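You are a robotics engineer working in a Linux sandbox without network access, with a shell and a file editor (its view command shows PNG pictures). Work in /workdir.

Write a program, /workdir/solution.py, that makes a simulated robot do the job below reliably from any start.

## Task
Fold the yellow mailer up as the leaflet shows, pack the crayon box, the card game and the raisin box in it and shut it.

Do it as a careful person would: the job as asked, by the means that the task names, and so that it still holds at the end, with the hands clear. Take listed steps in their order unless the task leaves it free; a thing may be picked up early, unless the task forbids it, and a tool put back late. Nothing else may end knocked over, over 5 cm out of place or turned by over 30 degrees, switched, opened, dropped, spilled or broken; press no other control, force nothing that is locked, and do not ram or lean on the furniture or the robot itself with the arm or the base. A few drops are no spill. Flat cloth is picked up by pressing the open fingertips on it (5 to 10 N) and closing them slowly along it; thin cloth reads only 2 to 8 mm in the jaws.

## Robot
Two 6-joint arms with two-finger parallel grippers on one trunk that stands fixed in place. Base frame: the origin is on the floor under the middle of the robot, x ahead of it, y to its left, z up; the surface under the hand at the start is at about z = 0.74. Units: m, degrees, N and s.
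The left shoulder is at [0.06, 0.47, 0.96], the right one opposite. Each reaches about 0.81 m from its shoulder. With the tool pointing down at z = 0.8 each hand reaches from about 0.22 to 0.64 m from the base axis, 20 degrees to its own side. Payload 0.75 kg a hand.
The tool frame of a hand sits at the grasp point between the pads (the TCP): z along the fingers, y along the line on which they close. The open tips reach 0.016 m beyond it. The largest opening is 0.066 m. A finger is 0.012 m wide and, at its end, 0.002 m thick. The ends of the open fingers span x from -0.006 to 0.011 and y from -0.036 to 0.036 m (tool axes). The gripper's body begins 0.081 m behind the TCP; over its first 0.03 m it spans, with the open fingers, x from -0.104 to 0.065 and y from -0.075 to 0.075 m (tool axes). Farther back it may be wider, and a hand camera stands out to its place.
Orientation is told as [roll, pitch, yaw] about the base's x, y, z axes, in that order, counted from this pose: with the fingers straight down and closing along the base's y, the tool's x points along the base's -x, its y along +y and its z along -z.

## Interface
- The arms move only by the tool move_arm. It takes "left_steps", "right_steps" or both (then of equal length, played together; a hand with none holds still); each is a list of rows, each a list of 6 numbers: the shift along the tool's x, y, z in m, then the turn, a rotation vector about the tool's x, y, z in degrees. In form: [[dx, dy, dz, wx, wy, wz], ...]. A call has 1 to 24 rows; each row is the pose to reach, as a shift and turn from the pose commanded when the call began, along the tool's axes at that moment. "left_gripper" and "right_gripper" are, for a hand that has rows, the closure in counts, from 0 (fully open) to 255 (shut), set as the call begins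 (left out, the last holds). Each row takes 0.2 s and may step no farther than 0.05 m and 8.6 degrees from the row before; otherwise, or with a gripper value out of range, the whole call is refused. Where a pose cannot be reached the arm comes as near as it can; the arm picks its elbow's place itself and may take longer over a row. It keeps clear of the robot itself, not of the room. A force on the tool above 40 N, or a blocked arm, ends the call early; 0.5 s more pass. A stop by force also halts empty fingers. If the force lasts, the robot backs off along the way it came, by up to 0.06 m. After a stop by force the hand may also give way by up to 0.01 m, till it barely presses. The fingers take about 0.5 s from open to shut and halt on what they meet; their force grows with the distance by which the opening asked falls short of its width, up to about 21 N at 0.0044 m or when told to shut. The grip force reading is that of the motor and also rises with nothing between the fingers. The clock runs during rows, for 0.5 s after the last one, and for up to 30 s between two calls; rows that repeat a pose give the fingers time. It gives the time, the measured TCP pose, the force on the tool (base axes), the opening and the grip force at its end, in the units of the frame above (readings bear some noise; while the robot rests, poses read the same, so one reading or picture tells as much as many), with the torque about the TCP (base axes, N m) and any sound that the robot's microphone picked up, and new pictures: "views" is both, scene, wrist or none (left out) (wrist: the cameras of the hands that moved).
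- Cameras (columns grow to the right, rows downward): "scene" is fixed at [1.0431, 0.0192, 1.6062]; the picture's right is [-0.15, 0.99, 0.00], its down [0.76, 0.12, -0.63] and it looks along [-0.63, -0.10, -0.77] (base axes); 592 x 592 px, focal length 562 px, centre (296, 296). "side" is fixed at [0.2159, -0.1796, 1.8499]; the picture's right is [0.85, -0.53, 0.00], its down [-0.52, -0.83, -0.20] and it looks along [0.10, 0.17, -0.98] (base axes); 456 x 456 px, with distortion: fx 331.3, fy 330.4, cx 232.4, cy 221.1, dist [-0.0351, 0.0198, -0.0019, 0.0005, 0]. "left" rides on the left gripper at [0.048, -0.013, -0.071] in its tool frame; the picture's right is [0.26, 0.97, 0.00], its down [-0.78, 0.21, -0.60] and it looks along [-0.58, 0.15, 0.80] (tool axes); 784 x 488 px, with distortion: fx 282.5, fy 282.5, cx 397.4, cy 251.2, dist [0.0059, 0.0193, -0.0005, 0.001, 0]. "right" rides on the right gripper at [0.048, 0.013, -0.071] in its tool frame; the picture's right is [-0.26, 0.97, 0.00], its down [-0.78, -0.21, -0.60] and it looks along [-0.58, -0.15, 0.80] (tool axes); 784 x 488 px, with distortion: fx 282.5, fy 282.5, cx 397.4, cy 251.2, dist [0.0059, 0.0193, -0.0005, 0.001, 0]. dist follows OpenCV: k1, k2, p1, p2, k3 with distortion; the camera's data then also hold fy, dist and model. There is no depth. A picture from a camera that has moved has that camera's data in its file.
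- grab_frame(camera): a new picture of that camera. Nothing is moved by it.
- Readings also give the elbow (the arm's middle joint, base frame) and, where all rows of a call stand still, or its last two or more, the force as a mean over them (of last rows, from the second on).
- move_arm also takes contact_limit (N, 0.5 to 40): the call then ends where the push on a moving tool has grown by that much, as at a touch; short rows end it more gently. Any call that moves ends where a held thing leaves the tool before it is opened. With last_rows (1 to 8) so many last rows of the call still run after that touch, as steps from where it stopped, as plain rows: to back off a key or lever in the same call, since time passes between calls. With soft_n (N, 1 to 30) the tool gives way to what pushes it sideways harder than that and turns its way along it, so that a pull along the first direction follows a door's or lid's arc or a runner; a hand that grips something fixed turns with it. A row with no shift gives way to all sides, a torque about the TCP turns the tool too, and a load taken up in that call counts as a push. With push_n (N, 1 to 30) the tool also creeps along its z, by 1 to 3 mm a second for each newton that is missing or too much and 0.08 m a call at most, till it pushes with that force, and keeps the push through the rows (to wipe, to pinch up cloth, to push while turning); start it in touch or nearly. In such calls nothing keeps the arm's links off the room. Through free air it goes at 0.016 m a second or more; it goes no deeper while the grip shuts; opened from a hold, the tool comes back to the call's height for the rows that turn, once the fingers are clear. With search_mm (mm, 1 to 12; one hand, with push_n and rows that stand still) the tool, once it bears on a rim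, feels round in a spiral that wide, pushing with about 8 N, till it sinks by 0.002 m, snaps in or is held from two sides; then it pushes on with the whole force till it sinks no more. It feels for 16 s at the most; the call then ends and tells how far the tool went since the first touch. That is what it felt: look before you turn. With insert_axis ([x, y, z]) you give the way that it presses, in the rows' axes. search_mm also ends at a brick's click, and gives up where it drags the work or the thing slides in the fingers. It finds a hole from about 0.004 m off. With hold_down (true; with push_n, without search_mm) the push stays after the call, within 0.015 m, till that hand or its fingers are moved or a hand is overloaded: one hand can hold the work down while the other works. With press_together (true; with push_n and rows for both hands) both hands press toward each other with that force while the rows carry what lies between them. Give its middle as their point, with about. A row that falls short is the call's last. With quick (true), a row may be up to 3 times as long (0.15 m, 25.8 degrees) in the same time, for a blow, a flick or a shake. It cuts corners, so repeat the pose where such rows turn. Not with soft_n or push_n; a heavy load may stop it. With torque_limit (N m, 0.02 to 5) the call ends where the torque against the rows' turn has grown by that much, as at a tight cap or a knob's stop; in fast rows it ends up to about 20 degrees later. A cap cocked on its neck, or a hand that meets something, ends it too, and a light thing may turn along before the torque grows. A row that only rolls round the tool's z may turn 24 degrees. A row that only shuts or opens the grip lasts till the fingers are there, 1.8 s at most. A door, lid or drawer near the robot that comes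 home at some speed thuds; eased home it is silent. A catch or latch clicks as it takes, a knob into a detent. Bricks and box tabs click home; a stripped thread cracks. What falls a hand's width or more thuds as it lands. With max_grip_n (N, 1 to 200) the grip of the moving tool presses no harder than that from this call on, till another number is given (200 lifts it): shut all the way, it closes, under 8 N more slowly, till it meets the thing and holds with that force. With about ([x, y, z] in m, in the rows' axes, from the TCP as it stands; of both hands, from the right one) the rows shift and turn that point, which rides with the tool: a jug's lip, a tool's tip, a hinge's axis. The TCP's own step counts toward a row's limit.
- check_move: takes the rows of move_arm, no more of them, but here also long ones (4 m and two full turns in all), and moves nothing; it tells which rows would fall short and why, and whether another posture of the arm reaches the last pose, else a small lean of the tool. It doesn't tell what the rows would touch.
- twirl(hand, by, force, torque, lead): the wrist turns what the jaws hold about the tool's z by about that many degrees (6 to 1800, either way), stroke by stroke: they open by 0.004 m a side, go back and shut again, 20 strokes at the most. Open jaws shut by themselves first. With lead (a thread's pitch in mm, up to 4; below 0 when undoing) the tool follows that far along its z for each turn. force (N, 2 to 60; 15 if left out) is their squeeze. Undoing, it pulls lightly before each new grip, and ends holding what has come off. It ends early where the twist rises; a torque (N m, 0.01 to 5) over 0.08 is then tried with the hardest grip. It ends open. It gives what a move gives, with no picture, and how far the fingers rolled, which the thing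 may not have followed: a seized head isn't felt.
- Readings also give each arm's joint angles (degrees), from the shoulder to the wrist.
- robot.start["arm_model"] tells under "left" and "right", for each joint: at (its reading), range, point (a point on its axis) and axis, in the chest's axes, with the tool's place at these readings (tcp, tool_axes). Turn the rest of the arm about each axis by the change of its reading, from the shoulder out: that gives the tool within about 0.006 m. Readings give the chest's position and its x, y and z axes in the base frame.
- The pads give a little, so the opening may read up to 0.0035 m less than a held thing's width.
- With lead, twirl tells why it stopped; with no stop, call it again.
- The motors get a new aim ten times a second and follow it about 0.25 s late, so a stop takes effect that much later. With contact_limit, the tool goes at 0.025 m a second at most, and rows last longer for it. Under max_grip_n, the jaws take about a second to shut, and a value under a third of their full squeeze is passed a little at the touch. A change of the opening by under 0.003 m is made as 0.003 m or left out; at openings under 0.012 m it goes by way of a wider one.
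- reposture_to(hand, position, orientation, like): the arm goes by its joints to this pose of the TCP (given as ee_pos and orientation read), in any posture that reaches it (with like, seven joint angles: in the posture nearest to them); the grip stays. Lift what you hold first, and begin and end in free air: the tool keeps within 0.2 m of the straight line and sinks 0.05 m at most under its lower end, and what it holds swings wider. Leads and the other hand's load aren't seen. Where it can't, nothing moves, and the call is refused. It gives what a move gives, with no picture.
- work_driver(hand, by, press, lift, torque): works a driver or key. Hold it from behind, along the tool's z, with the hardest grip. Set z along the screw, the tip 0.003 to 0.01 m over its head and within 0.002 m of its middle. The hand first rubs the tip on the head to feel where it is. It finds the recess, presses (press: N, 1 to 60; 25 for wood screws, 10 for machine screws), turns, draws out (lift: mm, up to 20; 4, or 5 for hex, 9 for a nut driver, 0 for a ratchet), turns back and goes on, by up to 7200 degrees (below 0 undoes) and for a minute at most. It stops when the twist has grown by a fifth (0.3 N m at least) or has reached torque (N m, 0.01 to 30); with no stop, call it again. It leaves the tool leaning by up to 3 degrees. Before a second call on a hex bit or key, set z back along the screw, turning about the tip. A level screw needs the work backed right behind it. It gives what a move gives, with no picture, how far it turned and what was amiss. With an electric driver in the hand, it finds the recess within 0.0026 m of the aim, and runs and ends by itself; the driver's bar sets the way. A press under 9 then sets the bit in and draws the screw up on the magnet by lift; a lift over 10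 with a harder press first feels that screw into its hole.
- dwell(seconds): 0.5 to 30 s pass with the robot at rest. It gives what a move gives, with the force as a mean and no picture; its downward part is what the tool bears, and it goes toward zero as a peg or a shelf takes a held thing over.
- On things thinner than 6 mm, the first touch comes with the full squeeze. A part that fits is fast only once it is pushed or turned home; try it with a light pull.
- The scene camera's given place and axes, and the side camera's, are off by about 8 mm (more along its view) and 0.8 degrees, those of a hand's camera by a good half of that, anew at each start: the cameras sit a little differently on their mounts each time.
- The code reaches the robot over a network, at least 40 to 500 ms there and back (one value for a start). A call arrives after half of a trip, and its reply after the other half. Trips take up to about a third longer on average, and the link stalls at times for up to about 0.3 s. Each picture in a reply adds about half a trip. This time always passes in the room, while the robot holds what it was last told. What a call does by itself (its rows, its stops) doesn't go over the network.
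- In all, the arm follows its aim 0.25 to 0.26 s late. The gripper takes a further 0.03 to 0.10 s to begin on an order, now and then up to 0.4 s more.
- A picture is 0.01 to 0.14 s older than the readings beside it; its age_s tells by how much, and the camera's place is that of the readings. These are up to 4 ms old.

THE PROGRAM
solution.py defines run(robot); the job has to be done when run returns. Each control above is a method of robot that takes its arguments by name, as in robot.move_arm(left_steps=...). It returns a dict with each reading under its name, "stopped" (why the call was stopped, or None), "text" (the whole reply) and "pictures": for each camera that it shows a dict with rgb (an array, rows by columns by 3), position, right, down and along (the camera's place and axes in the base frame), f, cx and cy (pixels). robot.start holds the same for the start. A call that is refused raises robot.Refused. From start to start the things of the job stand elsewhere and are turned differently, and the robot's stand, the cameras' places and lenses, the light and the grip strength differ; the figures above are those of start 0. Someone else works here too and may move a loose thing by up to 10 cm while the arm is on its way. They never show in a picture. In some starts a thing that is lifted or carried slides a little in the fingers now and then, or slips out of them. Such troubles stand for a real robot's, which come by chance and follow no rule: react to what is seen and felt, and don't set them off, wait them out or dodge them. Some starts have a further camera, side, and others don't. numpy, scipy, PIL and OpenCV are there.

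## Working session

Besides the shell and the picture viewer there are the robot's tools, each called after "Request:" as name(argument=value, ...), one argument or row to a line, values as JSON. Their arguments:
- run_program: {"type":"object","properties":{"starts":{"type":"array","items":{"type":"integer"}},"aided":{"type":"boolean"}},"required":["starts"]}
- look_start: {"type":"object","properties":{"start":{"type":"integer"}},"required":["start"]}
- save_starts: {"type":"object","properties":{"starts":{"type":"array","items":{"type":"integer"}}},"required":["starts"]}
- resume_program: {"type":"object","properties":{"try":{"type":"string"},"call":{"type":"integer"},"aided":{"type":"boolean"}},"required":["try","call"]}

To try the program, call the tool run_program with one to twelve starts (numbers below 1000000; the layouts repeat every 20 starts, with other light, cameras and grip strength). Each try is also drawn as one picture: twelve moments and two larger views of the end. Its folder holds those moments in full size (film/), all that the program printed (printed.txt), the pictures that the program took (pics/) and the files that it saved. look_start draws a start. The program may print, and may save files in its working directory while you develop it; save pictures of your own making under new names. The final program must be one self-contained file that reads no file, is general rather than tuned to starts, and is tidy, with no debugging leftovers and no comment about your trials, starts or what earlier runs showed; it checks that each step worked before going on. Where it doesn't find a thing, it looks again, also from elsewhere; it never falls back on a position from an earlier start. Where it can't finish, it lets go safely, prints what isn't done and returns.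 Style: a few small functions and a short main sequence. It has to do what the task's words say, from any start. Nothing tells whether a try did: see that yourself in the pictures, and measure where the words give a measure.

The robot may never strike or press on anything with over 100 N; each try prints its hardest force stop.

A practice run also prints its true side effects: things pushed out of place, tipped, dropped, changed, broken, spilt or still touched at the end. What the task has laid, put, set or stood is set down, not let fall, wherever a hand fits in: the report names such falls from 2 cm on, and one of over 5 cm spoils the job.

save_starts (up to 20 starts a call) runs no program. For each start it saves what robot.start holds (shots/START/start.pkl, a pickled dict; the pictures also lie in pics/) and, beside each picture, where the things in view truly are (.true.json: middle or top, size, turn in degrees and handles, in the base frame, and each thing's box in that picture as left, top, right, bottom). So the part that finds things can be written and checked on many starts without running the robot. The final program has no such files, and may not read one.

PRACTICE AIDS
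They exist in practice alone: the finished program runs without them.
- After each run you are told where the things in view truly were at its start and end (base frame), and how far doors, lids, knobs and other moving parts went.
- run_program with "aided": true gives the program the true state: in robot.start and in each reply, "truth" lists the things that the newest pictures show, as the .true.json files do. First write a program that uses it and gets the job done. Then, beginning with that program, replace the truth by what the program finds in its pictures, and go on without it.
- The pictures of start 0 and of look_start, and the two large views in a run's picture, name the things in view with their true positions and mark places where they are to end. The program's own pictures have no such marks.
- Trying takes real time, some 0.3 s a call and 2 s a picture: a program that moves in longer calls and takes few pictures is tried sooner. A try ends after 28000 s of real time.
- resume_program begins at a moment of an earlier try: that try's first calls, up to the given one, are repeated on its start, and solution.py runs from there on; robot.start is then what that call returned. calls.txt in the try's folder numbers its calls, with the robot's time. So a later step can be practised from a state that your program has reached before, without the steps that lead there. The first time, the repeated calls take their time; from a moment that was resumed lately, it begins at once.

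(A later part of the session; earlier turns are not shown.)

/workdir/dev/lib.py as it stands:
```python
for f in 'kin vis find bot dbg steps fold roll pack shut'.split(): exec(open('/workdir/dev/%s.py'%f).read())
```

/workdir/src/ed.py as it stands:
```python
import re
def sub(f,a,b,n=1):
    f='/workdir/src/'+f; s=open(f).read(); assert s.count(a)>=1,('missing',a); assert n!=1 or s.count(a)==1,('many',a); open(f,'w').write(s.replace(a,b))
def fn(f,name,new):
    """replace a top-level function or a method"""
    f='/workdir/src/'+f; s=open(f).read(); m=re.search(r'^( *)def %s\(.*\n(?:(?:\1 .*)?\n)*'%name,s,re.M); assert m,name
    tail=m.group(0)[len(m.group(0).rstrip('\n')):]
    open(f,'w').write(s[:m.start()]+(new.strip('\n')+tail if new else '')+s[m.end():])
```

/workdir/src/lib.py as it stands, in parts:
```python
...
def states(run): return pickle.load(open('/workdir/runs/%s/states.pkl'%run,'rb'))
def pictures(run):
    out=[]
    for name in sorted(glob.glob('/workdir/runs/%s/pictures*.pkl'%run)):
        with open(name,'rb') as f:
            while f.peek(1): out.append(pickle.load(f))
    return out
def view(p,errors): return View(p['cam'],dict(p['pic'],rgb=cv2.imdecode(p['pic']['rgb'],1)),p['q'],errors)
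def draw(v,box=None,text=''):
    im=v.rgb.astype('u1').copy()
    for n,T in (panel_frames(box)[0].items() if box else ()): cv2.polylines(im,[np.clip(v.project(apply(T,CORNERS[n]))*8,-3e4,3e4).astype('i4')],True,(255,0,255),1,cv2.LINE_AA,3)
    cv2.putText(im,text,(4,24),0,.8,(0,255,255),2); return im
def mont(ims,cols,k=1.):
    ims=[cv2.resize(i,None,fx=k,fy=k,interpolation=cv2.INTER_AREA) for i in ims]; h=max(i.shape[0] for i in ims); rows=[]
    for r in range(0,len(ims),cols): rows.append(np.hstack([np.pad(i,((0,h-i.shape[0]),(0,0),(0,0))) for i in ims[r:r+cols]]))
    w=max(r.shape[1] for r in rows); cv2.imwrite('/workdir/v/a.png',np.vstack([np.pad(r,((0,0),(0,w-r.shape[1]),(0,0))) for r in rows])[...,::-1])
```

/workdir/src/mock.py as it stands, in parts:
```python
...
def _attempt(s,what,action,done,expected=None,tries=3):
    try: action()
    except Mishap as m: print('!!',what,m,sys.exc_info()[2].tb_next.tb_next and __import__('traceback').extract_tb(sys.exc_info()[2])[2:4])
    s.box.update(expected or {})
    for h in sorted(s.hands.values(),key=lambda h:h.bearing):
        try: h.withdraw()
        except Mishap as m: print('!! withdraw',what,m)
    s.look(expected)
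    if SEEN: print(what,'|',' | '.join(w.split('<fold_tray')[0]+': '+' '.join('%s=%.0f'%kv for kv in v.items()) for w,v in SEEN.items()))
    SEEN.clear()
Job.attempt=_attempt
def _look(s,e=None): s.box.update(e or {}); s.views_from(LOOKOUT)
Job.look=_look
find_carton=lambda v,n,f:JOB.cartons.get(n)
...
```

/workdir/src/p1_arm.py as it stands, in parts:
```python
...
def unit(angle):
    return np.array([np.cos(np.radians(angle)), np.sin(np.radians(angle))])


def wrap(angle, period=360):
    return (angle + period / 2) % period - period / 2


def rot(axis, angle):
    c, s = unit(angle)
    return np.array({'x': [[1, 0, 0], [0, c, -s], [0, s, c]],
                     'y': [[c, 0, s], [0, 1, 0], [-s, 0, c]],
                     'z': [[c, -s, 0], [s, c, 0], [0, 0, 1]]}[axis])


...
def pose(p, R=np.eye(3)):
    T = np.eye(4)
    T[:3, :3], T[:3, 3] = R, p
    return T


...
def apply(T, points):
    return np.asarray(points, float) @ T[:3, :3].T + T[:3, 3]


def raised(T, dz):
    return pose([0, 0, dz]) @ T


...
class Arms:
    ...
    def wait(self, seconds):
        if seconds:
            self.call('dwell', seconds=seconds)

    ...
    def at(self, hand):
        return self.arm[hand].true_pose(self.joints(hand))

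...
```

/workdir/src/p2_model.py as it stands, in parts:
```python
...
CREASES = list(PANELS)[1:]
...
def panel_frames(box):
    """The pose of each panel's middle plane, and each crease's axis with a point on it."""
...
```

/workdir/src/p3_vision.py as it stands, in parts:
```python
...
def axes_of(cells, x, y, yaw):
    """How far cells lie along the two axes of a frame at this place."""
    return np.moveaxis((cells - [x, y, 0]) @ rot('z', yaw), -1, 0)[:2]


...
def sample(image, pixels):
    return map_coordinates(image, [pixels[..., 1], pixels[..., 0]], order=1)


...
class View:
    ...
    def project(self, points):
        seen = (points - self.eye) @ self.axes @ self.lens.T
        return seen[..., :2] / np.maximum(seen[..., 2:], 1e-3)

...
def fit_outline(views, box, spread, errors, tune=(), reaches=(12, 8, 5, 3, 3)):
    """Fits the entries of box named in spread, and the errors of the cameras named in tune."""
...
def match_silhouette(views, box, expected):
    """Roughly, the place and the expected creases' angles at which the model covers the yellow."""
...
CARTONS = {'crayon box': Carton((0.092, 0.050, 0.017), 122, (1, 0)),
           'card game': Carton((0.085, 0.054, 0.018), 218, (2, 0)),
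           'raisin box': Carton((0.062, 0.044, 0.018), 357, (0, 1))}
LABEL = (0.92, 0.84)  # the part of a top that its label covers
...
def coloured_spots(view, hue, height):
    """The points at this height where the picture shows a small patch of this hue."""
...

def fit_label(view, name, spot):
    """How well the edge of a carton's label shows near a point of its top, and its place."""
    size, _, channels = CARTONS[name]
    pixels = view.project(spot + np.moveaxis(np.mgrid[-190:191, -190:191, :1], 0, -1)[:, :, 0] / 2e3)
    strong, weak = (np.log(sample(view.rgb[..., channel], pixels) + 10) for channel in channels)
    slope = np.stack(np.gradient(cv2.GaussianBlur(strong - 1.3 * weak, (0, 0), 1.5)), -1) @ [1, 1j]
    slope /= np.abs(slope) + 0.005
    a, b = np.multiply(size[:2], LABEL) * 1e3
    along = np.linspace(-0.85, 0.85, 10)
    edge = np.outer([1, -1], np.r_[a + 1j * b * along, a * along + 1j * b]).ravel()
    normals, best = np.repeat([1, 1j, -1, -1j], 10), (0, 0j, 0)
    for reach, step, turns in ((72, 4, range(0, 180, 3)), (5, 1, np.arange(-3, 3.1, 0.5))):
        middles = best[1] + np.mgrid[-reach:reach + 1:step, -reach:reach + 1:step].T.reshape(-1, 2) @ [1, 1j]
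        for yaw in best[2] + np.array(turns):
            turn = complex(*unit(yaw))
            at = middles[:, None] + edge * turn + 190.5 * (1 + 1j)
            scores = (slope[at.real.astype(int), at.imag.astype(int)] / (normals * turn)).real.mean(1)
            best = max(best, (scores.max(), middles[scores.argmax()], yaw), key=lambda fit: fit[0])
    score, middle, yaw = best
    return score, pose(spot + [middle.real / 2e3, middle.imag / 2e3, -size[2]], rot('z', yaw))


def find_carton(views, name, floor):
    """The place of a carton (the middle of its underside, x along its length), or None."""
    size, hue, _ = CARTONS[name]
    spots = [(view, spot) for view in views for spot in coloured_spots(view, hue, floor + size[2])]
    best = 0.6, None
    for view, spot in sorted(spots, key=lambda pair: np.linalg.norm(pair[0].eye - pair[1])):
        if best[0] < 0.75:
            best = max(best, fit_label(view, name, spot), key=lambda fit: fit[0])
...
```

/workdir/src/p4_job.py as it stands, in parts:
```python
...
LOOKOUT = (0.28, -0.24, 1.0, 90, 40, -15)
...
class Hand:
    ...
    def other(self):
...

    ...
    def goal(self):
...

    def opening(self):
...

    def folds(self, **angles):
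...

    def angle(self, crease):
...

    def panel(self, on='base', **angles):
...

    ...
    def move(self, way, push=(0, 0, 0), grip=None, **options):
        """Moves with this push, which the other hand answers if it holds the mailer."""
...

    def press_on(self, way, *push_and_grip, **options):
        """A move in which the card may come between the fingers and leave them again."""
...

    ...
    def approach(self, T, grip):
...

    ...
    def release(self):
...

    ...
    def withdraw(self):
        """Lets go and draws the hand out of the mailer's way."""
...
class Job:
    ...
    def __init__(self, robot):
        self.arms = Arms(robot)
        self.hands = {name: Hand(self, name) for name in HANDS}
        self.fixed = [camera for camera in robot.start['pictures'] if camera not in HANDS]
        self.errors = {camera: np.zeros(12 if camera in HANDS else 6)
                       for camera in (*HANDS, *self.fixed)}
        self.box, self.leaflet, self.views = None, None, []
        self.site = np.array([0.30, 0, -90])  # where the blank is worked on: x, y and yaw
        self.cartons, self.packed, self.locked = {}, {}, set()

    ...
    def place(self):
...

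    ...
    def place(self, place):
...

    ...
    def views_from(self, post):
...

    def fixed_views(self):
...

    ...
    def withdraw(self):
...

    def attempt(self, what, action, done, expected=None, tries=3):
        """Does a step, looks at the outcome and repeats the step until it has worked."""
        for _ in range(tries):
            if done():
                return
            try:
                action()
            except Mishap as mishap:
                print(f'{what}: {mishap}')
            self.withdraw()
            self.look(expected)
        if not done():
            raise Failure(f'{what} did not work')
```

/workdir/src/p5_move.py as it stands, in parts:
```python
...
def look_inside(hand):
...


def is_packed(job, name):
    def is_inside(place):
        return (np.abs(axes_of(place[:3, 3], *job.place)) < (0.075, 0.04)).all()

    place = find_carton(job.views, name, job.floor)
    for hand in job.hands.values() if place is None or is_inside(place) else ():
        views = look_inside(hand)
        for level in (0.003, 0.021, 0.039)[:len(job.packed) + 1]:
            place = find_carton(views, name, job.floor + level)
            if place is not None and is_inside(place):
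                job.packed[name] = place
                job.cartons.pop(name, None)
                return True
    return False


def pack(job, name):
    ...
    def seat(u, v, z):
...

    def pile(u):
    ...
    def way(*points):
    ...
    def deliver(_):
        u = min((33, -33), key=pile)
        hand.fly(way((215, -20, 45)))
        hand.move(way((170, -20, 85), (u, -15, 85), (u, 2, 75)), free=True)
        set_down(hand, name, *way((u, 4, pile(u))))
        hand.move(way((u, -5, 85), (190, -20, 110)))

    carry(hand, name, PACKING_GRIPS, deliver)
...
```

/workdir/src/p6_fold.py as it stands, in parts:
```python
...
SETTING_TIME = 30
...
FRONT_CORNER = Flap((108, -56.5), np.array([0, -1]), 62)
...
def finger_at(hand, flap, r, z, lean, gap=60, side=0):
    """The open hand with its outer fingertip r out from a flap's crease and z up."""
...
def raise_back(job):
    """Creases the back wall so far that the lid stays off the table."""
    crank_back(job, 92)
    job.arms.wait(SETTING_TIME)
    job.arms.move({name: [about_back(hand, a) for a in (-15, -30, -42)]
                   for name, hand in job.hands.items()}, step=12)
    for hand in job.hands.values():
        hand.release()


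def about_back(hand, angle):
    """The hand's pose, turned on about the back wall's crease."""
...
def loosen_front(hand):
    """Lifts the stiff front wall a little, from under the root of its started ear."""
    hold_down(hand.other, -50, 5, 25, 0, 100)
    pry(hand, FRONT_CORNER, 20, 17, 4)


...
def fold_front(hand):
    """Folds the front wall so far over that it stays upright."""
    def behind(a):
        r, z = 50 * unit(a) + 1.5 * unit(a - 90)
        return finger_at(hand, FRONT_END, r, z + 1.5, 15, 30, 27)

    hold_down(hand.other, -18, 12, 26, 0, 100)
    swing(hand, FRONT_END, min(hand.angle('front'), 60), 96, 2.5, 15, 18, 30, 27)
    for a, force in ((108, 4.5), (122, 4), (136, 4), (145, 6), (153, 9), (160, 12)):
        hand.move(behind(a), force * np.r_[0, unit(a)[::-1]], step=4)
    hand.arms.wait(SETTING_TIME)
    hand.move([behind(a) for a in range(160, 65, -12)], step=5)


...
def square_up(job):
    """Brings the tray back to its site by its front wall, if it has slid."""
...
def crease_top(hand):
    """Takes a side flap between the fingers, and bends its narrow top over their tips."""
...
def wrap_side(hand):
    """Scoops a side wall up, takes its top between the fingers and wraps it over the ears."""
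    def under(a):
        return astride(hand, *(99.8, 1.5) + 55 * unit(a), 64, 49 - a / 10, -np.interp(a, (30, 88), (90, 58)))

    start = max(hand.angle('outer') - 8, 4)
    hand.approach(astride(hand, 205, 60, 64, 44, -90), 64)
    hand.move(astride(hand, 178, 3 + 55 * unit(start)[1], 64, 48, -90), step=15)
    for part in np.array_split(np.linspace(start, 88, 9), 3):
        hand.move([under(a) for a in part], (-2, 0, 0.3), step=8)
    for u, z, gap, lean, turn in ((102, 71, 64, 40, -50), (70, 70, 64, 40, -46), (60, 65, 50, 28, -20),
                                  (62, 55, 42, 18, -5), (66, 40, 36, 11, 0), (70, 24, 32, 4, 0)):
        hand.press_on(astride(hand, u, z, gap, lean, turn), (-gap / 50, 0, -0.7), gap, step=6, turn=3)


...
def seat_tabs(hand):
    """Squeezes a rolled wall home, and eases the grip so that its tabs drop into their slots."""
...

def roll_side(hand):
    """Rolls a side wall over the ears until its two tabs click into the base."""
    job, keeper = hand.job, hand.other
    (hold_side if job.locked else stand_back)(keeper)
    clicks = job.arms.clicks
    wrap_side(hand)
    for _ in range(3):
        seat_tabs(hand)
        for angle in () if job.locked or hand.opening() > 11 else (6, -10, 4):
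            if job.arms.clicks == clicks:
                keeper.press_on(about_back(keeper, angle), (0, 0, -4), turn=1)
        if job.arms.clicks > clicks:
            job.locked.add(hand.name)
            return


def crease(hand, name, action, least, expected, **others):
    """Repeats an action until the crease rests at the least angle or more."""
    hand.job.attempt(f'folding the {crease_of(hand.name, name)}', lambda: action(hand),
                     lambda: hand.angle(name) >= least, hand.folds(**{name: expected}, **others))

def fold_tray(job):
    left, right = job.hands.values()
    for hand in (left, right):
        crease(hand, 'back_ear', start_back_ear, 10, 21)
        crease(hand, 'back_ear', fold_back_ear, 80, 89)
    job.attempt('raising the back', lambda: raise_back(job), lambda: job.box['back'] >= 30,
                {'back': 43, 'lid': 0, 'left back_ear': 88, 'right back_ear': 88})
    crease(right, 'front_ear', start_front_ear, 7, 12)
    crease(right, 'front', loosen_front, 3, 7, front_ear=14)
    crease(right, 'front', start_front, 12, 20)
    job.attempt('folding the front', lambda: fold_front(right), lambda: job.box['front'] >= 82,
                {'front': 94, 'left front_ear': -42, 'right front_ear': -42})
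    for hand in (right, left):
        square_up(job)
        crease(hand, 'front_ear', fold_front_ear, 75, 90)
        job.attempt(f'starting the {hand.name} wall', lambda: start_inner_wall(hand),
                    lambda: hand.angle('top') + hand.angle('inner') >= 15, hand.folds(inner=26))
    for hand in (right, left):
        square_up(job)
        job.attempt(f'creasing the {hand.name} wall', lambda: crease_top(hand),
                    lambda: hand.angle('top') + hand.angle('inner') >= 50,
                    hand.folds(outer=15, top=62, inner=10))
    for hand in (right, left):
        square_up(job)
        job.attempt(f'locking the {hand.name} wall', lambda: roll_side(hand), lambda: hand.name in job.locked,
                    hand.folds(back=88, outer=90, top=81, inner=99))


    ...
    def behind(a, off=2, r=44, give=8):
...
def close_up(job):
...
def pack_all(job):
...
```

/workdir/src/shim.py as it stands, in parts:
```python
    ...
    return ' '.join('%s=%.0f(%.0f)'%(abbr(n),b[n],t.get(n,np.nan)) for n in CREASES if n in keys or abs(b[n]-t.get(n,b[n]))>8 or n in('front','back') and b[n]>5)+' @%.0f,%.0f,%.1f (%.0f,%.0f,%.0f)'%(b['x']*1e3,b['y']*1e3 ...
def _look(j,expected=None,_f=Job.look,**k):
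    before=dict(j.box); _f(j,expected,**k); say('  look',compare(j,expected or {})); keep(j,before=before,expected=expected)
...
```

```bash
cd /workdir/src; python - <<'E'
from ed import *
fn('p4_job.py','look','''
    def look(self, expected=()):
        """Finds the mailer again and measures the creases that are expected to have changed."""
        self.views = self.views_from(LOOKOUT) + self.fixed_views()
        loose = [crease for crease in CREASES if crease not in self.locked]
        box = match_silhouette(self.views, {**self.box, **self.locked},
                               {crease: expected[crease] for crease in expected if crease in loose})
        spread = {crease: 10 if crease in expected else 3 for crease in loose
                  if crease in expected or abs(box[crease]) > 5}
        self.box = fit_outline(self.views, box, dict(spread, x=10, y=10, yaw=4), self.errors)
''')
sub('p4_job.py','done, expected=None, tries=3','done, expected=(), tries=3')
sub('p4_job.py','= {}, {}, set()','= {}, {}, {}')
sub('p6_fold.py','job.locked.add(hand.name)','job.locked.update(hand.folds(outer=90, top=81, inner=99, front_ear=90, back_ear=90))')
sub('p6_fold.py','''lambda: roll_side(hand), lambda: hand.name in job.locked,
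                    hand.folds(back=88, outer=90, top=81, inner=99))''','''lambda: roll_side(hand),
                    lambda: f'{hand.name} top' in job.locked,
                    hand.folds(back=88, outer=50, top=60, inner=50))''')
sub('shim.py','def _look(j,expected=None,','def _look(j,expected=(),')
sub('mock.py','def _look(s,e=None): s.box.update(e or {});','def _look(s,e=None): s.box.update(e or {}); s.box.update(s.locked);')
sub('mock.py','    s.box.update(expected or {})\n','    s.box.update(expected or {}); s.box.update(s.locked)\n')
E
cat > e.py <<'E'
RESUME=[('076_0',392),('076_12',475),('076_13',462),('076_5',405)]
def steps(job):
    left,right=job.hands.values(); job.locked={}
    for hand in (right, left):
        square_up(job)
        job.attempt(f'creasing the {hand.name} wall', lambda: crease_top(hand),
                    lambda: hand.angle('top') + hand.angle('inner') >= 50,
                    hand.folds(outer=15, top=62, inner=10),tries=2)
    for hand in (right, left):
        square_up(job)
        job.attempt(f'locking the {hand.name} wall', lambda: roll_side(hand),
                    lambda: f'{hand.name} top' in job.locked,
                    hand.folds(back=88, outer=50, top=60, inner=50),tries=1)
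    pack_all(job); close_up(job)
E
python mock.py | cut -c1-420 | tail -n +9; ./mk dbg e.py
```

```text
locking the right wall | press_on<wrap_side<roll_side: r.cam~RI=4 | withdraw<_attempt: r.tip~RI=0 r.tip~RT=7
locking the left wall | press_on<wrap_side<roll_side: l.cam~LI=4 | withdraw<_attempt: l.tip~LI=0 l.tip~LT=7 r.tip~RFE=0 r.tip~RT=1
folding the lid | shut_lid<_attempt<close_up: l.cam~tuck=2 l.rail~tuck=1 l.jump=-30 l.rail~LW=1
[478, 1435.7999999999984]
```

Request:
resume_program(
  try="076_start12",
  call=475,
  aided=true,
)

```text
start 12: the program ran to its end; ended at 1607 s after 160 calls; force stops 3, the hardest at 40 N; side effects: none; picture: runs/082_start12/film.png
truly, at the start (base frame, m): yellow mailer middle [0.403, 0.085, 0.741], turned -35.0 degrees; crayon box middle [0.273, 0.314, 0.748], turned 160.0 degrees; yellow mailer inside top [0.406, 0.088, 0.743], turned -35.0 degrees; card game middle [0.404, -0.192, 0.749], turned 153.0 degrees; raisin box middle [0.292, -0.419, 0.749], turned -159.0 degrees; yellow mailer left front ear middle [0.255, 0.083, 0.741], turned to -0.0 degrees (shut 90.0, open 0.0); yellow mailer left outer wall middle [0.297, 0.161, 0.741], turned to -0.0 degrees (shut 90.0, open 0.0); yellow mailer left wall top middle [0.267, 0.181, 0.741], turned to 0.0 degrees (shut 90.0, open 0.0); yellow mailer right front ear middle [0.45, -0.056, 0.741], turned to -0.0 degrees (shut 90.0, open 0.0); yellow mailer front wall middle [0.352, 0.013, 0.741], turned to 0.0 degrees (shut 90.0, open 0.0); yellow mailer left inner wall middle [0.239, 0.202, 0.741], turned to 0.0 degrees (shut 90.0, open 0.0); yellow mailer left back ear middle [0.356, 0.226, 0.741], turned to 0.0 degrees (shut 90.0, open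 0.0); yellow mailer back wall middle [0.455, 0.158, 0.741], turned to -0.0 degrees (shut 90.0, open 0.0); yellow mailer right outer wall middle [0.51, 0.009, 0.741], turned to -0.0 degrees (shut 90.0, open 0.0); yellow mailer right wall top middle [0.539, -0.012, 0.741], turned to 0.0 degrees (shut 90.0, open 0.0); yellow mailer right inner wall middle [0.568, -0.032, 0.741], turned to 0.0 degrees (shut 90.0, open 0.0)
truly, at the end (base frame, m): yellow mailer middle [0.41, 0.001, 0.741], turned -93.0 degrees; crayon box middle [0.414, 0.036, 0.751], turned -2.0 degrees; yellow mailer inside top [0.414, 0.001, 0.743], turned -93.0 degrees; card game middle [0.397, -0.333, 0.749], turned 135.0 degrees; raisin box middle [0.292, -0.419, 0.749], turned -159.0 degrees; yellow mailer left lid wing middle [0.473, 0.11, 0.862], turned to 0.0 degrees (shut 90.0, open 0.0); yellow mailer right lid wing middle [0.464, -0.112, 0.862], turned to 0.0 degrees (shut 90.0, open 0.0); yellow mailer left wall top middle [0.414, 0.096, 0.807], turned to 80.7 degrees (shut 90.0, open 0.0); yellow mailer right wall top middle [0.406, -0.094, 0.807], turned to 83.8 degrees (shut 90.0, open 0.0); yellow mailer left back ear middle [0.446, 0.095, 0.773], turned to 89.5 degrees (shut 90.0, open 0.0); yellow mailer left inner wall middle [0.414, 0.093, 0.776], turned to 98.6 degrees (shut 90.0, open 0.0); yellow mailer right outer wall middle [0.406, -0.097, 0.774], turned to 89.6 degrees (shut 90.0, open 0.0); yellow mailer left front ear middle [0.383, 0.098, 0.773], turned to 89.5 degrees (shut 90.0, open 0.0); yellow mailer tuck flap middle [0.47, -0.001, 0.945], turned to -0.0 degrees (shut 90.0, open 0.0); yellow mailer lid middle [0.468, -0.001, 0.861], turned to 0.1 degrees (shut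 90.0, open 0.0)
truly, parts that move: yellow mailer left front ear turns from 90 (shut) to 0 (open) degrees: -0 at the start, -11.4 to 154.1 on the way, 89.5 at the end; yellow mailer left outer wall turns from 90 (shut) to 0 (open) degrees: -0 at the start, -0 to 90.7 on the way, 89.6 at the end; yellow mailer left wall top turns from 90 (shut) to 0 (open) degrees: 0 at the start, -6.8 to 104.9 on the way, 80.7 at the end; yellow mailer right front ear turns from 90 (shut) to 0 (open) degrees: -0 at the start, -13.3 to 155.2 on the way, 89.5 at the end; yellow mailer front wall turns from 90 (shut) to 0 (open) degrees: 0 at the start, 0 to 140.5 on the way, 89.1 at the end; yellow mailer left inner wall turns from 90 (shut) to 0 (open) degrees: 0 at the start, 0 to 106.9 on the way, 98.6 at the end; yellow mailer left back ear turns from 90 (shut) to 0 (open) degrees: 0 at the start, 0 to 165.7 on the way, 89.5 at the end; yellow mailer back wall turns from 90 (shut) to 0 (open) degrees: -0 at the start, -0 to 91.6 on the way, 89.1 at the end
FAILURE the crayon box is nowhere to be seen
```

```bash
cd /workdir; src/lg 082_12
```

```text
== 082_12
475 creasing right wall -> front=82(81) back=42(43) RFE=73(93) RO=11(12) RT=58(60) RI=16(13) (391,0,-92)
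501 creasing left wall -> front=82(81) back=42(43) LO=12(12) LT=65(59) LI=12(18) RFE=72(93) (389,0,-92)
527 locking right wall -> front=82(81) back=86(86) RFE=71(93) (390,-2,-91) -> front=87(88) back=89(90) RO=90(90) RT=81(80) RI=99(99) (380,-2,-95)
560 squaring tray -> front=86(88) back=89(89) (405,5,-90)
572 locking left wall -> front=88(89) back=89(89) LO=90(90) LT=81(81) LI=99(99) (410,1,-93)
600 packing crayon box -> front=88(89) back=89(89) (410,1,-93)
622 packing crayon box
635 FAILURE crayon box is nowhere to be seen
635 FAILURE crayon box is nowhere to be seen
635 end t=1606 real=630 cpu=25
```

```bash
cd /workdir; src/tr 082_12 527 635 150
```

```text
527 look front=82(81) back=42(43) LO=12(12) LT=65(59) LI=12(18) RFE=72(93) @385,-0,-91.5 (389,0,-92)
527 locking the right wall t=1385
530 take_back_ear:3 l[-1,0,3]
531 pinch:1 l[-1,0,3]w1.8 | LBE=88 @389,-1,-92 
532 stand_back:5 l[0,0,0] | back=58 @390,-2,-92 
533 stand_back:5 l[1,0,-1] | back=72 LBE=87 @390,-2,-91 
534 stand_back:5 l[0,1,-1] | back=86 LBE=88 
537 look front=82(81) back=86(86) RFE=71(93) @387,-2,-90.9 (390,-2,-91)
540 wrap_side:7 l[0,0,-1] r[-2,1,2]
541 wrap_side:9 l[2,2,-2] r[1,6,6] | LBE=92 LI=19 RO=34 @389,4,-93 
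542 wrap_side:9 l[2,2,-2] r[-5,1,6] | LBE=94 RO=64 @385,6,-96 
543 wrap_side:9 l[2,2,-2] r[-6,-1,6] | RBE=90 RO=89 @384,7,-97 
544 press_on:4 l[2,2,-2] r[-4,-4,2]w63.9 | LBE=95 RO=75 RI=14 @383,7,-97 
545 press_on:4 l[2,1,-2] r[-2,-1,2]w63.9 | RO=90 RT=71 RI=17 
546 press_on:4 l[2,1,-2] r[-3,-1,2]w50.1 | LO=11 RO=81 RT=80 RI=21 @382,7,-98 
547 press_on:4 l[2,1,-2] r[-5,1,7]w42.3 | LBE=94 RFE=100 RO=88 RT=74 RI=32 @382,7,-97 
548 press_on:4 l[2,1,-2] r[-5,1,5]w36.6 | RFE=89 RT=80 RI=56 
549 press_on:4 l[1,0,-2] r[-7,-1,5]w32.7 | RO=89 RT=86 RI=66 @381,6,-97 
550 press_on:4 l[1,0,-2] r[-5,0,6]w33.0 | RT=88 RI=78 
551 press_on:4 l[-3,-6,-3] r[2,1,2]w8.4 | LBE=91 RFE=90 RO=90 RT=74 RI=106 @380,-2,-95,t2 
552 press_on:4 l[-3,-6,-3] r[2,1,2]w9.3 | @380,-3,-95,t2 
553 press_on:4 l[-3,-6,-3] r[2,1,4] | LBE=89 RT=80 RI=100 @379,-2,-95 click, click
554 withdraw:9 l[-3,-6,-3] r[1,1,3]w24.3 | LBE=90 RI=99 
555 withdraw:10 l[-3,-6,-3] r[0,2,1] | front=88 back=90 @380,-2,-95 
560 look front=87(88) back=89(90) RO=90(90) RT=81(80) RI=99(99) @376,-3,-94.8 (380,-2,-95)
560 squaring the tray t=1451
563 take_front_wall:5 r[-2,-1,6]
564 take_front_wall:6 r[0,1,3]
565 pinch:1 r[0,0,3]w2.4 | @379,-2,-95 
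566 draw:5 r[-2,1,7] | @405,5,-90,t1 
567 leave_front_wall:2 r[-1,0,3]w30.3 | back=89 LO=10 @405,5,-90 
568 leave_front_wall:3 r[0,1,2]
572 look front=86(88) back=89(89) @402,5,-89.9 (405,5,-90)
572 locking the left wall t=1474
575 hold_side:2 r[-2,0,1]
576 hold_side:3 r[-1,0,0]w8.1 | RT=81 RI=100 @405,6,-90 
577 bear:1 r[0,0,0] | @406,6,-91 
580 wrap_side:7 l[-1,3,2] r[0,0,0]
581 wrap_side:9 l[-2,7,7] r[1,1,0] | LO=42 LT=61 @406,5,-91 
582 wrap_side:9 l[-5,2,6] r[0,1,0] | LO=69 RT=82 RI=99 @406,6,-91,t2 
583 wrap_side:9 l[2,5,5] r[0,1,0] | LBE=91 LO=90 RI=98 @407,6,-91,t2 
584 press_on:4 l[0,0,0]w64.2 r[-1,1,0] | LBE=92 LO=88 @407,7,-91,t1 
585 press_on:4 l[18,18,1]w63.6 r[4,3,0] | LFE=101 LBE=102 LO=91 LT=73 @417,1,-96 
586 press_on:4 l[0,0,1]w49.8 r[2,2,-1] | LFE=96 LBE=96 LO=90 LT=72 LI=27 @411,2,-93 
587 press_on:4 l[-2,0,2]w40.5 r[3,3,0] | LFE=92 LBE=95 LT=80 LI=32 RT=83 @413,2,-93 
588 press_on:4 l[-3,1,3]w36.0 r[4,4,0] | LFE=91 LBE=91 LO=89 LT=95 LI=39 @414,1,-94 
589 press_on:4 l[-3,1,4]w30.0 r[4,4,0] | LFE=90 LO=90 LT=99 LI=52 
590 press_on:4 l[-5,-1,6]w30.3 r[4,3,0] | LBE=90 LI=61 RI=97 @414,1,-93 
591 press_on:4 l[-1,-3,0]w8.1 r[4,2,-1] | front=87 LT=73 LI=107 RT=84 @412,1,-93,t1 
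592 press_on:4 l[-1,-4,0]w9.0 r[4,2,-1] | LT=74 @411,1,-93,t1 
593 press_on:4 l[-1,-3,3] r[4,2,-1] | front=88 LT=80 LI=100 @411,1,-93 click, click
594 withdraw:9 l[-1,-1,2]w24.6 r[4,1,-1] | front=89 LT=81 LI=99 @410,1,-93 
596 withdraw:9 r[2,-4,-5]w24.0 | RI=96 
600 look front=88(89) back=89(89) LO=90(90) LT=81(81) LI=99(99) @407,1,-92.1 (410,1,-93)
600 packing the crayon box t=1531
601 pick_up:10 l[1,2,-1]w66.0
602 pick_up:10 l[0,0,0]w66.0
603 pick_up:15 l[0,1,0]
604 pick_up:16 l[1,0,-1]w49.8 | cray[273, 314, 749],160.0 
605 pick_up:17 l[0,3,3] | cray[277, 313, 792],160.0,t1 
606 deliver:2 l[-1,1,2] | cray[398, 215, 796],-4.0 
607 deliver:3 l[0,2,3] | cray[414, 34, 828],-2.0,t1 
608 set_down:2 l[2,0,1] | cray[414, 36, 752],-2.0 
609 set_down:3 l[2,0,0]w56.7 | cray[414, 36, 751],-2.0 
610 set_down:4 l[0,-1,1]
611 deliver:5 l[1,-2,-1]
614 look front=88(89) back=89(89) @407,1,-92.2 (410,1,-93)
617 look_inside:2 l[-1,-2,4]
621 look_inside:2 r[1,-2,2]
622 packing the crayon box t=1588
623 locate:5 l[0,0,1] r[1,1,-1]
624 locate:5 l[0,0,2] r[1,0,0]
627 locate:5 l[-2,0,-3] r[0,-1,-3]
630 locate:5 l[0,0,-1] r[-1,1,2]
633 locate:5 l[1,-1,-3] r[2,1,-3]
635 FAILURE the crayon box is nowhere to be seen
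635 FAILURE the crayon box is nowhere to be seen
635 end t=1606 real=630 cpu=25
```

```bash
cd /workdir/src; cat > t.py <<'E'
from lib import *
S=states('082_start12'); s=S[614]['job']; ims=[]
for p in pictures('082_start12'):
    if p['n'] in (617,621):
        v=view(p,s['errors']); ims.append(draw(v,None,p['cam']))
        fl=s['box']['z']-.0015+.003; size,hue,_=CARTONS['crayon box']
        sp=coloured_spots(v,hue,fl+size[2]); print(p['cam'],sp,[fit_label(v,'crayon box',x)[0] for x in sp],fit_label(v,'crayon box',np.array([.41,.03,fl+size[2]]))[0])
S=states('081_start0'); s=S[591]['job']
for p in pictures('081_start0'):
    if p['n'] in (566,594): ims.append(draw(view(p,s['errors']),None,p['cam']))
mont(ims,2,.8)
E
python t.py
```

```text
left [] [] 0.9663236009552213
right [] [] 0.9528304620359501
```

View /workdir/v/a.png

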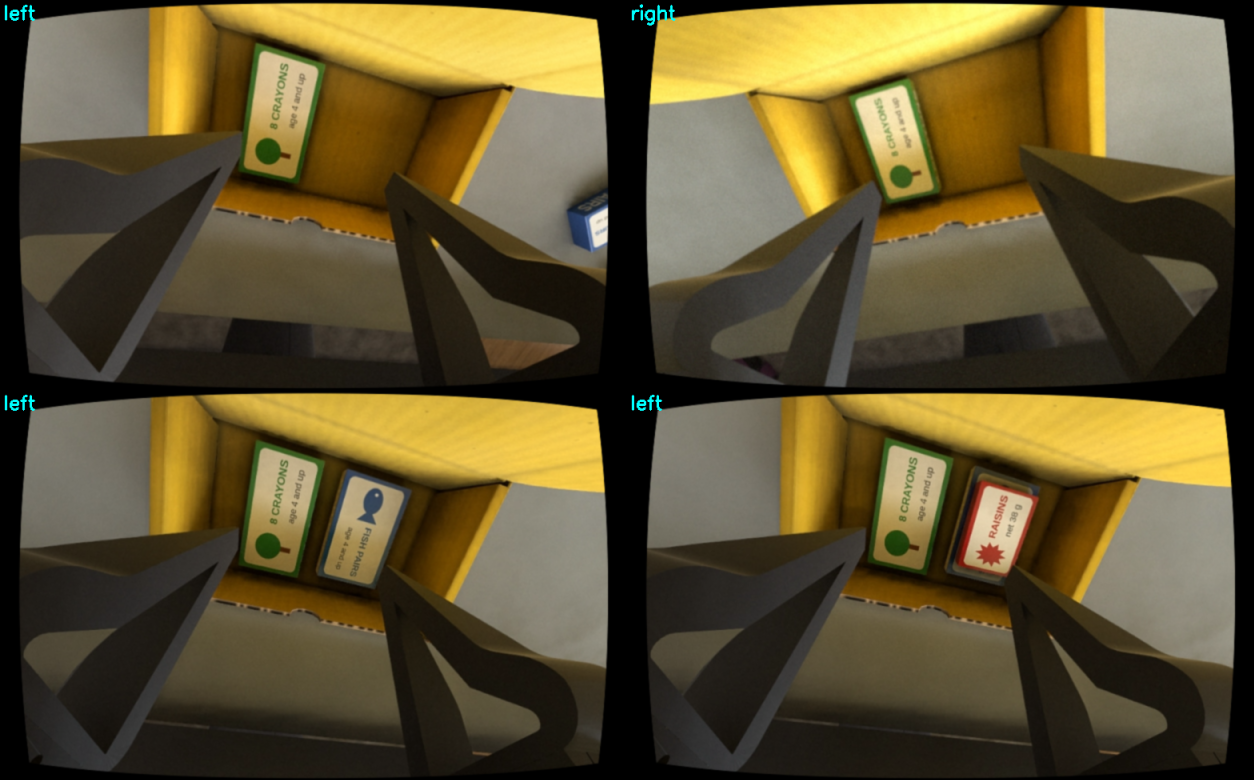

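```bash
cd /workdir/src; cat > t.py <<'E'
from lib import *
for run,k,ns in (('082_start12',614,(617,621)),('081_start0',591,(566,594))):
  s=states(run)[k]['job']; B=panel_frames(s['box'])[0]['base']
  for p in pictures(run):
    if p['n'] in ns:
        v=view(p,s['errors']); t=time.time()
        print(p['n'],*[(n[:4],[round(max(fit_label(v,n,apply(B,[u,0,l-.0015+CARTONS[n].size[2]]))[0] for u in (-.033,.033)),2).item() for l in (.003,.021,.039)]) for n in CARTONS],round(time.time()-t,1))
E
python t.py
```

```text
617 ('cray', [0.97, 0.66, 0.53]) ('card', [0.7, 0.71, 0.82]) ('rais', [0.57, 0.57, 0.54]) 2.8
621 ('cray', [0.95, 0.63, 0.64]) ('card', [0.7, 0.79, 0.82]) ('rais', [0.62, 0.59, 0.58]) 2.1
566 ('cray', [0.97, 0.6, 0.66]) ('card', [0.96, 0.66, 0.64]) ('rais', [0.77, 0.6, 0.75]) 2.4
594 ('cray', [0.97, 0.58, 0.61]) ('card', [0.69, 0.65, 0.62]) ('rais', [0.67, 0.97, 0.82]) 2.2
```

```bash
cd /workdir/src; python - <<'E'
from ed import *
fn('p3_vision.py','fit_label','''
def fit_label(view, name, spot):
    """How well the edge of a carton's label shows near a point of its top, and its place."""
    def read(image, at):
        return image[(at.real + 190.5).astype(int), (at.imag + 190.5).astype(int)]

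    size, hue, (strong, weak) = CARTONS[name]
    pixels = view.project(spot + np.moveaxis(np.mgrid[-190:191, -190:191, :1][..., 0], 0, -1) / 2e3)
    top = np.dstack([sample(view.rgb[..., channel], pixels) + 10 for channel in range(3)])
    tint = cv2.GaussianBlur(np.log(top[..., strong] / top[..., weak]**1.3), (0, 0), 1.5)
    slope = np.dstack(np.gradient(tint)) @ [1, 1j]
    slope /= np.abs(slope) + 0.005
    a, b = np.multiply(size[:2], LABEL) * 1e3
    along = np.linspace(-0.85, 0.85, 10)
    edge = np.outer([1, -1], np.r_[a + 1j * b * along, a * along + 1j * b]).ravel()
    normals, best = np.repeat([1, 1j, -1, -1j], 10), (0, 0j, 0)
    for reach, step, turns in ((72, 4, range(0, 180, 3)), (5, 1, np.arange(-3, 3.1, 0.5))):
        shifts = np.arange(-reach, reach + 1, step)
        middles = best[1] + np.add.outer(shifts, 1j * shifts).ravel()
        for yaw in best[2] + np.array(turns):
            turn = complex(*unit(yaw))
            scores = (read(slope, middles[:, None] + edge * turn) / (normals * turn)).real.mean(1)
            best = max(best, (scores.max(), middles[scores.argmax()], yaw), key=lambda fit: fit[0])
    score, middle, yaw = best
    rim, label = (read(top, middle + (edge + d * normals) * complex(*unit(yaw))) for d in (4, -4))
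    colour = np.median(rim / label, 0).reshape(1, 1, 3)
    score *= abs(wrap(cv2.cvtColor(colour, cv2.COLOR_RGB2HSV)[0, 0, 0] - hue)) < 45
    return score, pose(spot + [middle.real / 2e3, middle.imag / 2e3, -size[2]], rot('z', yaw))
''')
E
python t.py; cat t_items.py; time python t_items.py | tail -30
```

```text
617 ('cray', [0.97, 0.0, 0.0]) ('card', [0.7, 0.71, 0.82]) ('rais', [0.57, 0.57, 0.54]) 2.6
621 ('cray', [0.95, 0.0, 0.57]) ('card', [0.7, 0.79, 0.82]) ('rais', [0.62, 0.59, 0.58]) 2.5
566 ('cray', [0.97, 0.6, 0.0]) ('card', [0.96, 0.66, 0.64]) ('rais', [0.77, 0.57, 0.75]) 2.5
594 ('cray', [0.97, 0.0, 0.0]) ('card', [0.69, 0.65, 0.62]) ('rais', [0.67, 0.97, 0.82]) 3.2
for f in ('p1_arm','p2_model','p3_vision'): exec(open('/workdir/src/%s.py'%f).read())
import pickle,time
T=pickle.load(open('../dev/truth.pkl','rb')); E={c:np.zeros(12 if c in HANDS else 6) for c in HANDS+('scene','side')}
t0=time.time(); k=0; tiles=[]
for s in range(20):
    r=pickle.load(open('../shots/%d/start.pkl'%s,'rb')); V=[View(c,p,None,E) for c,p in r['pictures'].items()]; out=[]
    for n in CARTONS:
        o=[]
        for v in V:
            for p in coloured_spots(v,CARTONS[n].hue,.758):
                c,P=fit_label(v,n,p); k+=1
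                o.append((c,v.name[:2],np.hypot(*(P[:2,3]-T[s][n]['centre'][:2]))*1e3,wrap(np.degrees(np.arctan2(P[1,0],P[0,0]))-T[s][n]['yaw'],180)))
                if .33<c<.66:
                    q=v.project(P[:3,3]); kk=v.lens[0,0]/((P[:3,3]-v.eye)@v.axes[:,2])*.085; M=np.array([[50/kk,0,50-50/kk*q[0]],[0,50/kk,50-50/kk*q[1]]])
                    im=cv2.warpAffine(v.rgb,M,(100,100)).astype('u1'); h=v.project(apply(P,np.array([[-.5,-.5,1],[.5,-.5,1],[.5,.5,1],[-.5,.5,1]])*CARTONS[n].size))
                    cv2.polylines(im,[(h@M[:,:2].T+M[:,2]).astype('i4')],True,(255,0,255)); cv2.putText(im,'%d%s %.2f'%(s,v.name[:2],c),(0,10),0,.35,(255,255,0)); tiles.append((c,im))
        o.sort(reverse=True); bad=[x for x in o if x[2]>55]
        out.append((' %.2f %s d%.0f a%.0f'%o[0] if o else ' none')+(' BAD%.2f'%bad[0][0] if bad else ''))
    print(s,'|'.join(out))
print(k,(time.time()-t0)/k,len(tiles))
tiles=[t for c,t in sorted(tiles,key=lambda x:x[0])][:84]; tiles+=[tiles[0]*0]*(-len(tiles)%14)
cv2.imwrite('../v/a.png',np.vstack([np.hstack(tiles[i:i+14]) for i in range(0,len(tiles),14)])[...,::-1])
0  0.95 le d19 a-0| 0.91 sc d7 a2| 0.94 ri d17 a0
1  0.89 sc d13 a-0| 0.77 sc d18 a0| 0.96 ri d15 a4
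2  0.93 le d23 a1| 0.90 si d10 a0 BAD0.00| 0.92 ri d27 a-3 BAD0.69
3  0.92 sc d10 a0| 0.96 ri d7 a2| 0.93 ri d9 a2
4  0.94 sc d18 a0| 0.94 ri d18 a3| 0.81 sc d39 a1
5  0.95 sc d20 a0| 0.89 si d7 a0 BAD0.36| 0.93 ri d11 a-2
6  0.83 si d11 a-0| 0.94 ri d9 a0| 0.94 ri d11 a0 BAD0.32
7  0.92 sc d5 a0| 0.96 ri d16 a-0 BAD0.35| 0.87 le d21 a-2
8  0.89 sc d10 a0| 0.95 ri d4 a0 BAD0.13| 0.94 sc d3 a0
9  0.91 le d35 a-2| 0.95 ri d5 a-2 BAD0.33| 0.93 ri d11 a-0
10  0.93 sc d13 a0| 0.93 ri d16 a-5 BAD0.28| 0.93 ri d34 a-5
11  0.80 le d25 a-4 BAD0.35| 0.96 ri d17 a-6 BAD0.34| 0.95 ri d4 a-7 BAD0.40
12  0.93 le d25 a-2| 0.94 ri d9 a-1| 0.95 sc d19 a-0
13  0.92 sc d6 a-1| 0.87 ri d36 a-7 BAD0.00| 0.95 ri d25 a-4
14  0.62 le d8 a-2| 0.95 sc d27 a0| 0.94 sc d27 a-1 BAD0.30
15  0.90 le d20 a1| 0.94 sc d11 a0| 0.95 sc d8 a0
16  0.95 le d7 a1| 0.81 si d11 a0 BAD0.33| 0.92 ri d22 a-0
17  0.95 le d7 a3| 0.96 ri d22 a-4 BAD0.35| 0.93 ri d20 a-4 BAD0.38
18  0.92 le d23 a-4| 0.95 ri d7 a2 BAD0.30| 0.95 ri d8 a2
19  0.91 le d20 a-4| 0.95 ri d9 a0 BAD0.31| 0.93 le d37 a-0
222 0.15416561161075626 35
real	0m35.119s
user	0m35.040s
sys	0m0.635s
```

```bash
cd /workdir/src; python - <<'E'
from ed import *
fn('p3_vision.py','fit_label','''
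def fit_label(view, name, spot):
    """How well the edge of a carton's label shows near a point of its top, and its place."""
    size, _, channels = CARTONS[name]
    pixels = view.project(spot + np.moveaxis(np.mgrid[-190:191, -190:191, :1][..., 0], 0, -1) / 2e3)
    strong, weak = (np.log(sample(view.rgb[..., channel], pixels) + 10) for channel in channels)
    slope = np.dstack(np.gradient(cv2.GaussianBlur(strong - 1.3 * weak, (0, 0), 1.5))) @ [1, 1j]
    slope /= np.abs(slope) + 0.005
    a, b = np.multiply(size[:2], LABEL) * 1e3
    along = np.linspace(-0.85, 0.85, 10)
    edge = np.outer([1, -1], np.r_[a + 1j * b * along, a * along + 1j * b]).ravel()
    normals, best = np.repeat([1, 1j, -1, -1j], 10), (0, 0j, 0)
    for reach, step, turns in ((72, 4, range(0, 180, 3)), (5, 1, np.arange(-3, 3.1, 0.5))):
        shifts = np.arange(-reach, reach + 1, step)
        middles = best[1] + np.add.outer(shifts, 1j * shifts).ravel()
        for yaw in best[2] + np.array(turns):
            turn = complex(*unit(yaw))
            at = middles[:, None] + edge * turn + 190.5 * (1 + 1j)
            scores = (slope[at.real.astype(int), at.imag.astype(int)] / normals / turn).real.mean(1)
            best = max(best, (scores.max(), middles[scores.argmax()], yaw), key=lambda fit: fit[0])
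    score, middle, yaw = best
    return score, pose(spot + [middle.real / 2e3, middle.imag / 2e3, -size[2]], rot('z', yaw))
''')
fn('p5_move.py','is_packed','''
def is_inside(job, place):
    return (np.abs(axes_of(place[:3, 3], *job.place)) < (0.075, 0.04)).all()


def is_packed(job, name):
    place = find_carton(job.views, name, job.floor)
    if place is not None and not is_inside(job, place):
        return False
    tops = [(u, 0, 0.003 + 0.018 * level + CARTONS[name].size[2])
            for u in (-0.033, 0.033) for level in range(len(job.packed) + 1)]
    for hand in job.hands.values():
        view, = look_inside(hand)
        score, place = max((fit_label(view, name, top) for top in apply(hand.panel(), tops)),
                           key=lambda fit: fit[0])
        if score > (0.6 if is_inside(job, job.cartons[name]) else 0.88):
            job.packed[name] = place
            return True
    return False
''')
sub('p5_move.py','''        hand.move(way((u, -5, 85), (190, -20, 110)))
''','''        job.cartons[name] = seat(u, 4, pile(u))
        hand.move(way((u, -5, 85), (190, -20, 110)))
''')
sub('p6_fold.py','(102, 71, 64, 40, -50), (70, 70, 64, 40, -46)','(102, 75, 64, 40, -50), (70, 72, 64, 40, -46)')
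fn('p6_fold.py','pry','''
def pry(hand, flap, top, lean=8, force=5, gently=False):
    """Starts a flat flap: a fingertip on the table presses against its edge and rises."""
    def edge(a, off=0):
        return finger_at(hand, flap, *flap.length * unit(a) + [off, table], lean)

    table = -3
    hand.approach(finger_at(hand, flap, flap.length + 9, 100, 18), 60)
    hand.move(raised(edge(0, 9), 0.018), free=True)
    hand.move(edge(0, 9), step=12)
    table += (hand.at() - hand.goal())[2, 3] * 1e3
    hand.move(edge(0), -np.r_[force * flap.out, 3.5], step=4)
    for a in np.linspace(0, top, 2 + top // 14)[1:]:
        c, s = unit(a - 10)
        hand.move(edge(a), -(force if a < 42 else 2.5) * np.r_[c * flap.out, s], step=4)
    if gently:
        hand.arms.wait(8)
        top = 7
        hand.move(edge(top), -np.r_[3 * flap.out, 0], step=2)
    hand.move(edge(top, flap.length * (unit(top / 2) - unit(top))[0] + 14), step=15)
''')
sub('p6_fold.py','pry(hand, FRONT_CORNER, 20, 17, 4)','pry(hand, FRONT_CORNER, 25, 17, 4, gently=True)')
sub('p6_fold.py','''    for a, force in ((108, 4.5), (122, 4), (136, 4), (145, 6), (153, 9), (160, 12)):
        hand.move(behind(a), force * np.r_[0, unit(a)[::-1]], step=4)
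    hand.arms.wait(SETTING_TIME)
    hand.move([behind(a) for a in range(160, 65, -12)], step=5)
''','''    hand.other.bearing = 6
    for a, force in ((108, 3.5), (120, 3.5), (132, 4), (142, 6)):
        hand.move(behind(a), force * np.r_[0, unit(a)[::-1]], step=4, rest=3)
    hand.arms.wait(SETTING_TIME)
    hand.move([behind(a) for a in range(136, 65, -12)], step=5)
''')
sub('p6_fold.py','''job.box['front'] >= 82,
                {'front': 94, 'left front_ear': -42, 'right front_ear': -42})''','''job.box['front'] >= 78,
                {'front': 84, 'left front_ear': -3, 'right front_ear': 3})''')
sub('p6_fold.py',"crease(right, 'front', loosen_front, 3, 7, front_ear=14)","crease(right, 'front', loosen_front, 2.5, 5, front_ear=20)")
sub('p6_fold.py',"crease(right, 'front_ear', start_front_ear, 7, 12)","crease(right, 'front_ear', start_front_ear, 10, 20)")
sub('p6_fold.py',"crease(right, 'front', start_front, 12, 20)","crease(left, 'front', start_front, 12, 20)")
sub('p4_job.py','expected=(), tries=3','expected=(), tries=4')
sub('p6_fold.py','''    job.arms.move({name: [about_back(hand, a) for a in (-15, -30, -42)]
                   for name, hand in job.hands.items()}, step=12)
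    for hand in job.hands.values():
        hand.release()
''','''    lower_back(job, job.hands.values())


def lower_back(job, hands):
    job.arms.move({hand.name: [about_back(hand, a) for a in (-15, -30, -42)] for hand in hands},
                  step=12)
    for hand in hands:
        hand.release()
''')
fn('p6_fold.py','roll_side','''
def roll_side(hand):
    """Rolls a side wall over the ears until its tabs click into the base."""
    job, keeper, clicks = hand.job, hand.other, hand.arms.clicks
    try:
        (hold_side if job.locked else stand_back)(keeper)
        wrap_side(hand)
        for _ in range(3):
            seat_tabs(hand)
            for angle in () if job.locked or hand.opening() > 11 else (6, -10, 4):
                if job.arms.clicks == clicks:
                    keeper.press_on(about_back(keeper, angle), (0, 0, -4), turn=1)
            if job.arms.clicks > clicks:
                job.locked.update(hand.folds(outer=90, top=81, inner=99, front_ear=90, back_ear=90))
                return
    finally:
        if keeper.bearing and not job.locked:  # a lid that springs back topples the tray
            hand.withdraw()
            lower_back(job, [keeper])
''')
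E
python mock.py | cut -c1-300; ./mk dbg
```

```text
raising the back | lower_back<raise_back<_attempt: l.d405~tuck=0 r.d405~tuck=0 l.d405~LW=1 r.d405~RW=1 | release<lower_back<raise_back: l.rail~tuck=1 l.d405~tuck=2 r.rail~tuck=1 r.d405~tuck=2
folding the front | hold_down<loosen_front<_attempt: l.d405~LBE=6 | bear<hold_down<loosen_front: l.d405~LBE=6 | pry<loosen_front<_attempt: l.d405~LBE=6 hands=18 | withdraw<_attempt: l.d405~LBE=6
folding the front | hold_down<start_front<_attempt: r.d405~RBE=7 | bear<hold_down<start_front: r.d405~RBE=7 | pry<start_front<_attempt: r.d405~RBE=7 | withdraw<_attempt: r.d405~RBE=7
folding the front | hold_down<fold_front<_attempt: l.d405~LBE=2 | bear<hold_down<fold_front: l.d405~LBE=2 | swing<fold_front<_attempt: l.d405~LBE=2 hands=13 | fold_front<_attempt: l.d405~LBE=2 hands=13 | withdraw<_attempt: l.d405~LBE=2
folding the right front_ear | fold_front_ear<_attempt: hands=17
folding the left front_ear | fold_front_ear<_attempt: hands=17
creasing the right wall | crease_top<_attempt: r.cam~RFE=1 hands=19
creasing the left wall | crease_top<_attempt: l.cam~LFE=1 hands=19
locking the right wall | press_on<wrap_side<roll_side: r.cam~RI=6 | withdraw<_attempt: r.tip~RI=0 r.tip~RT=7
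locking the left wall | press_on<wrap_side<roll_side: l.cam~LI=6 | withdraw<_attempt: l.tip~LI=0 l.tip~LT=7 r.tip~RFE=1 r.tip~RT=1
folding the lid | shut_lid<_attempt<close_up: l.cam~tuck=2 l.rail~tuck=1 l.jump=-30 l.rail~LW=1
[478, 1443.3999999999985]
```

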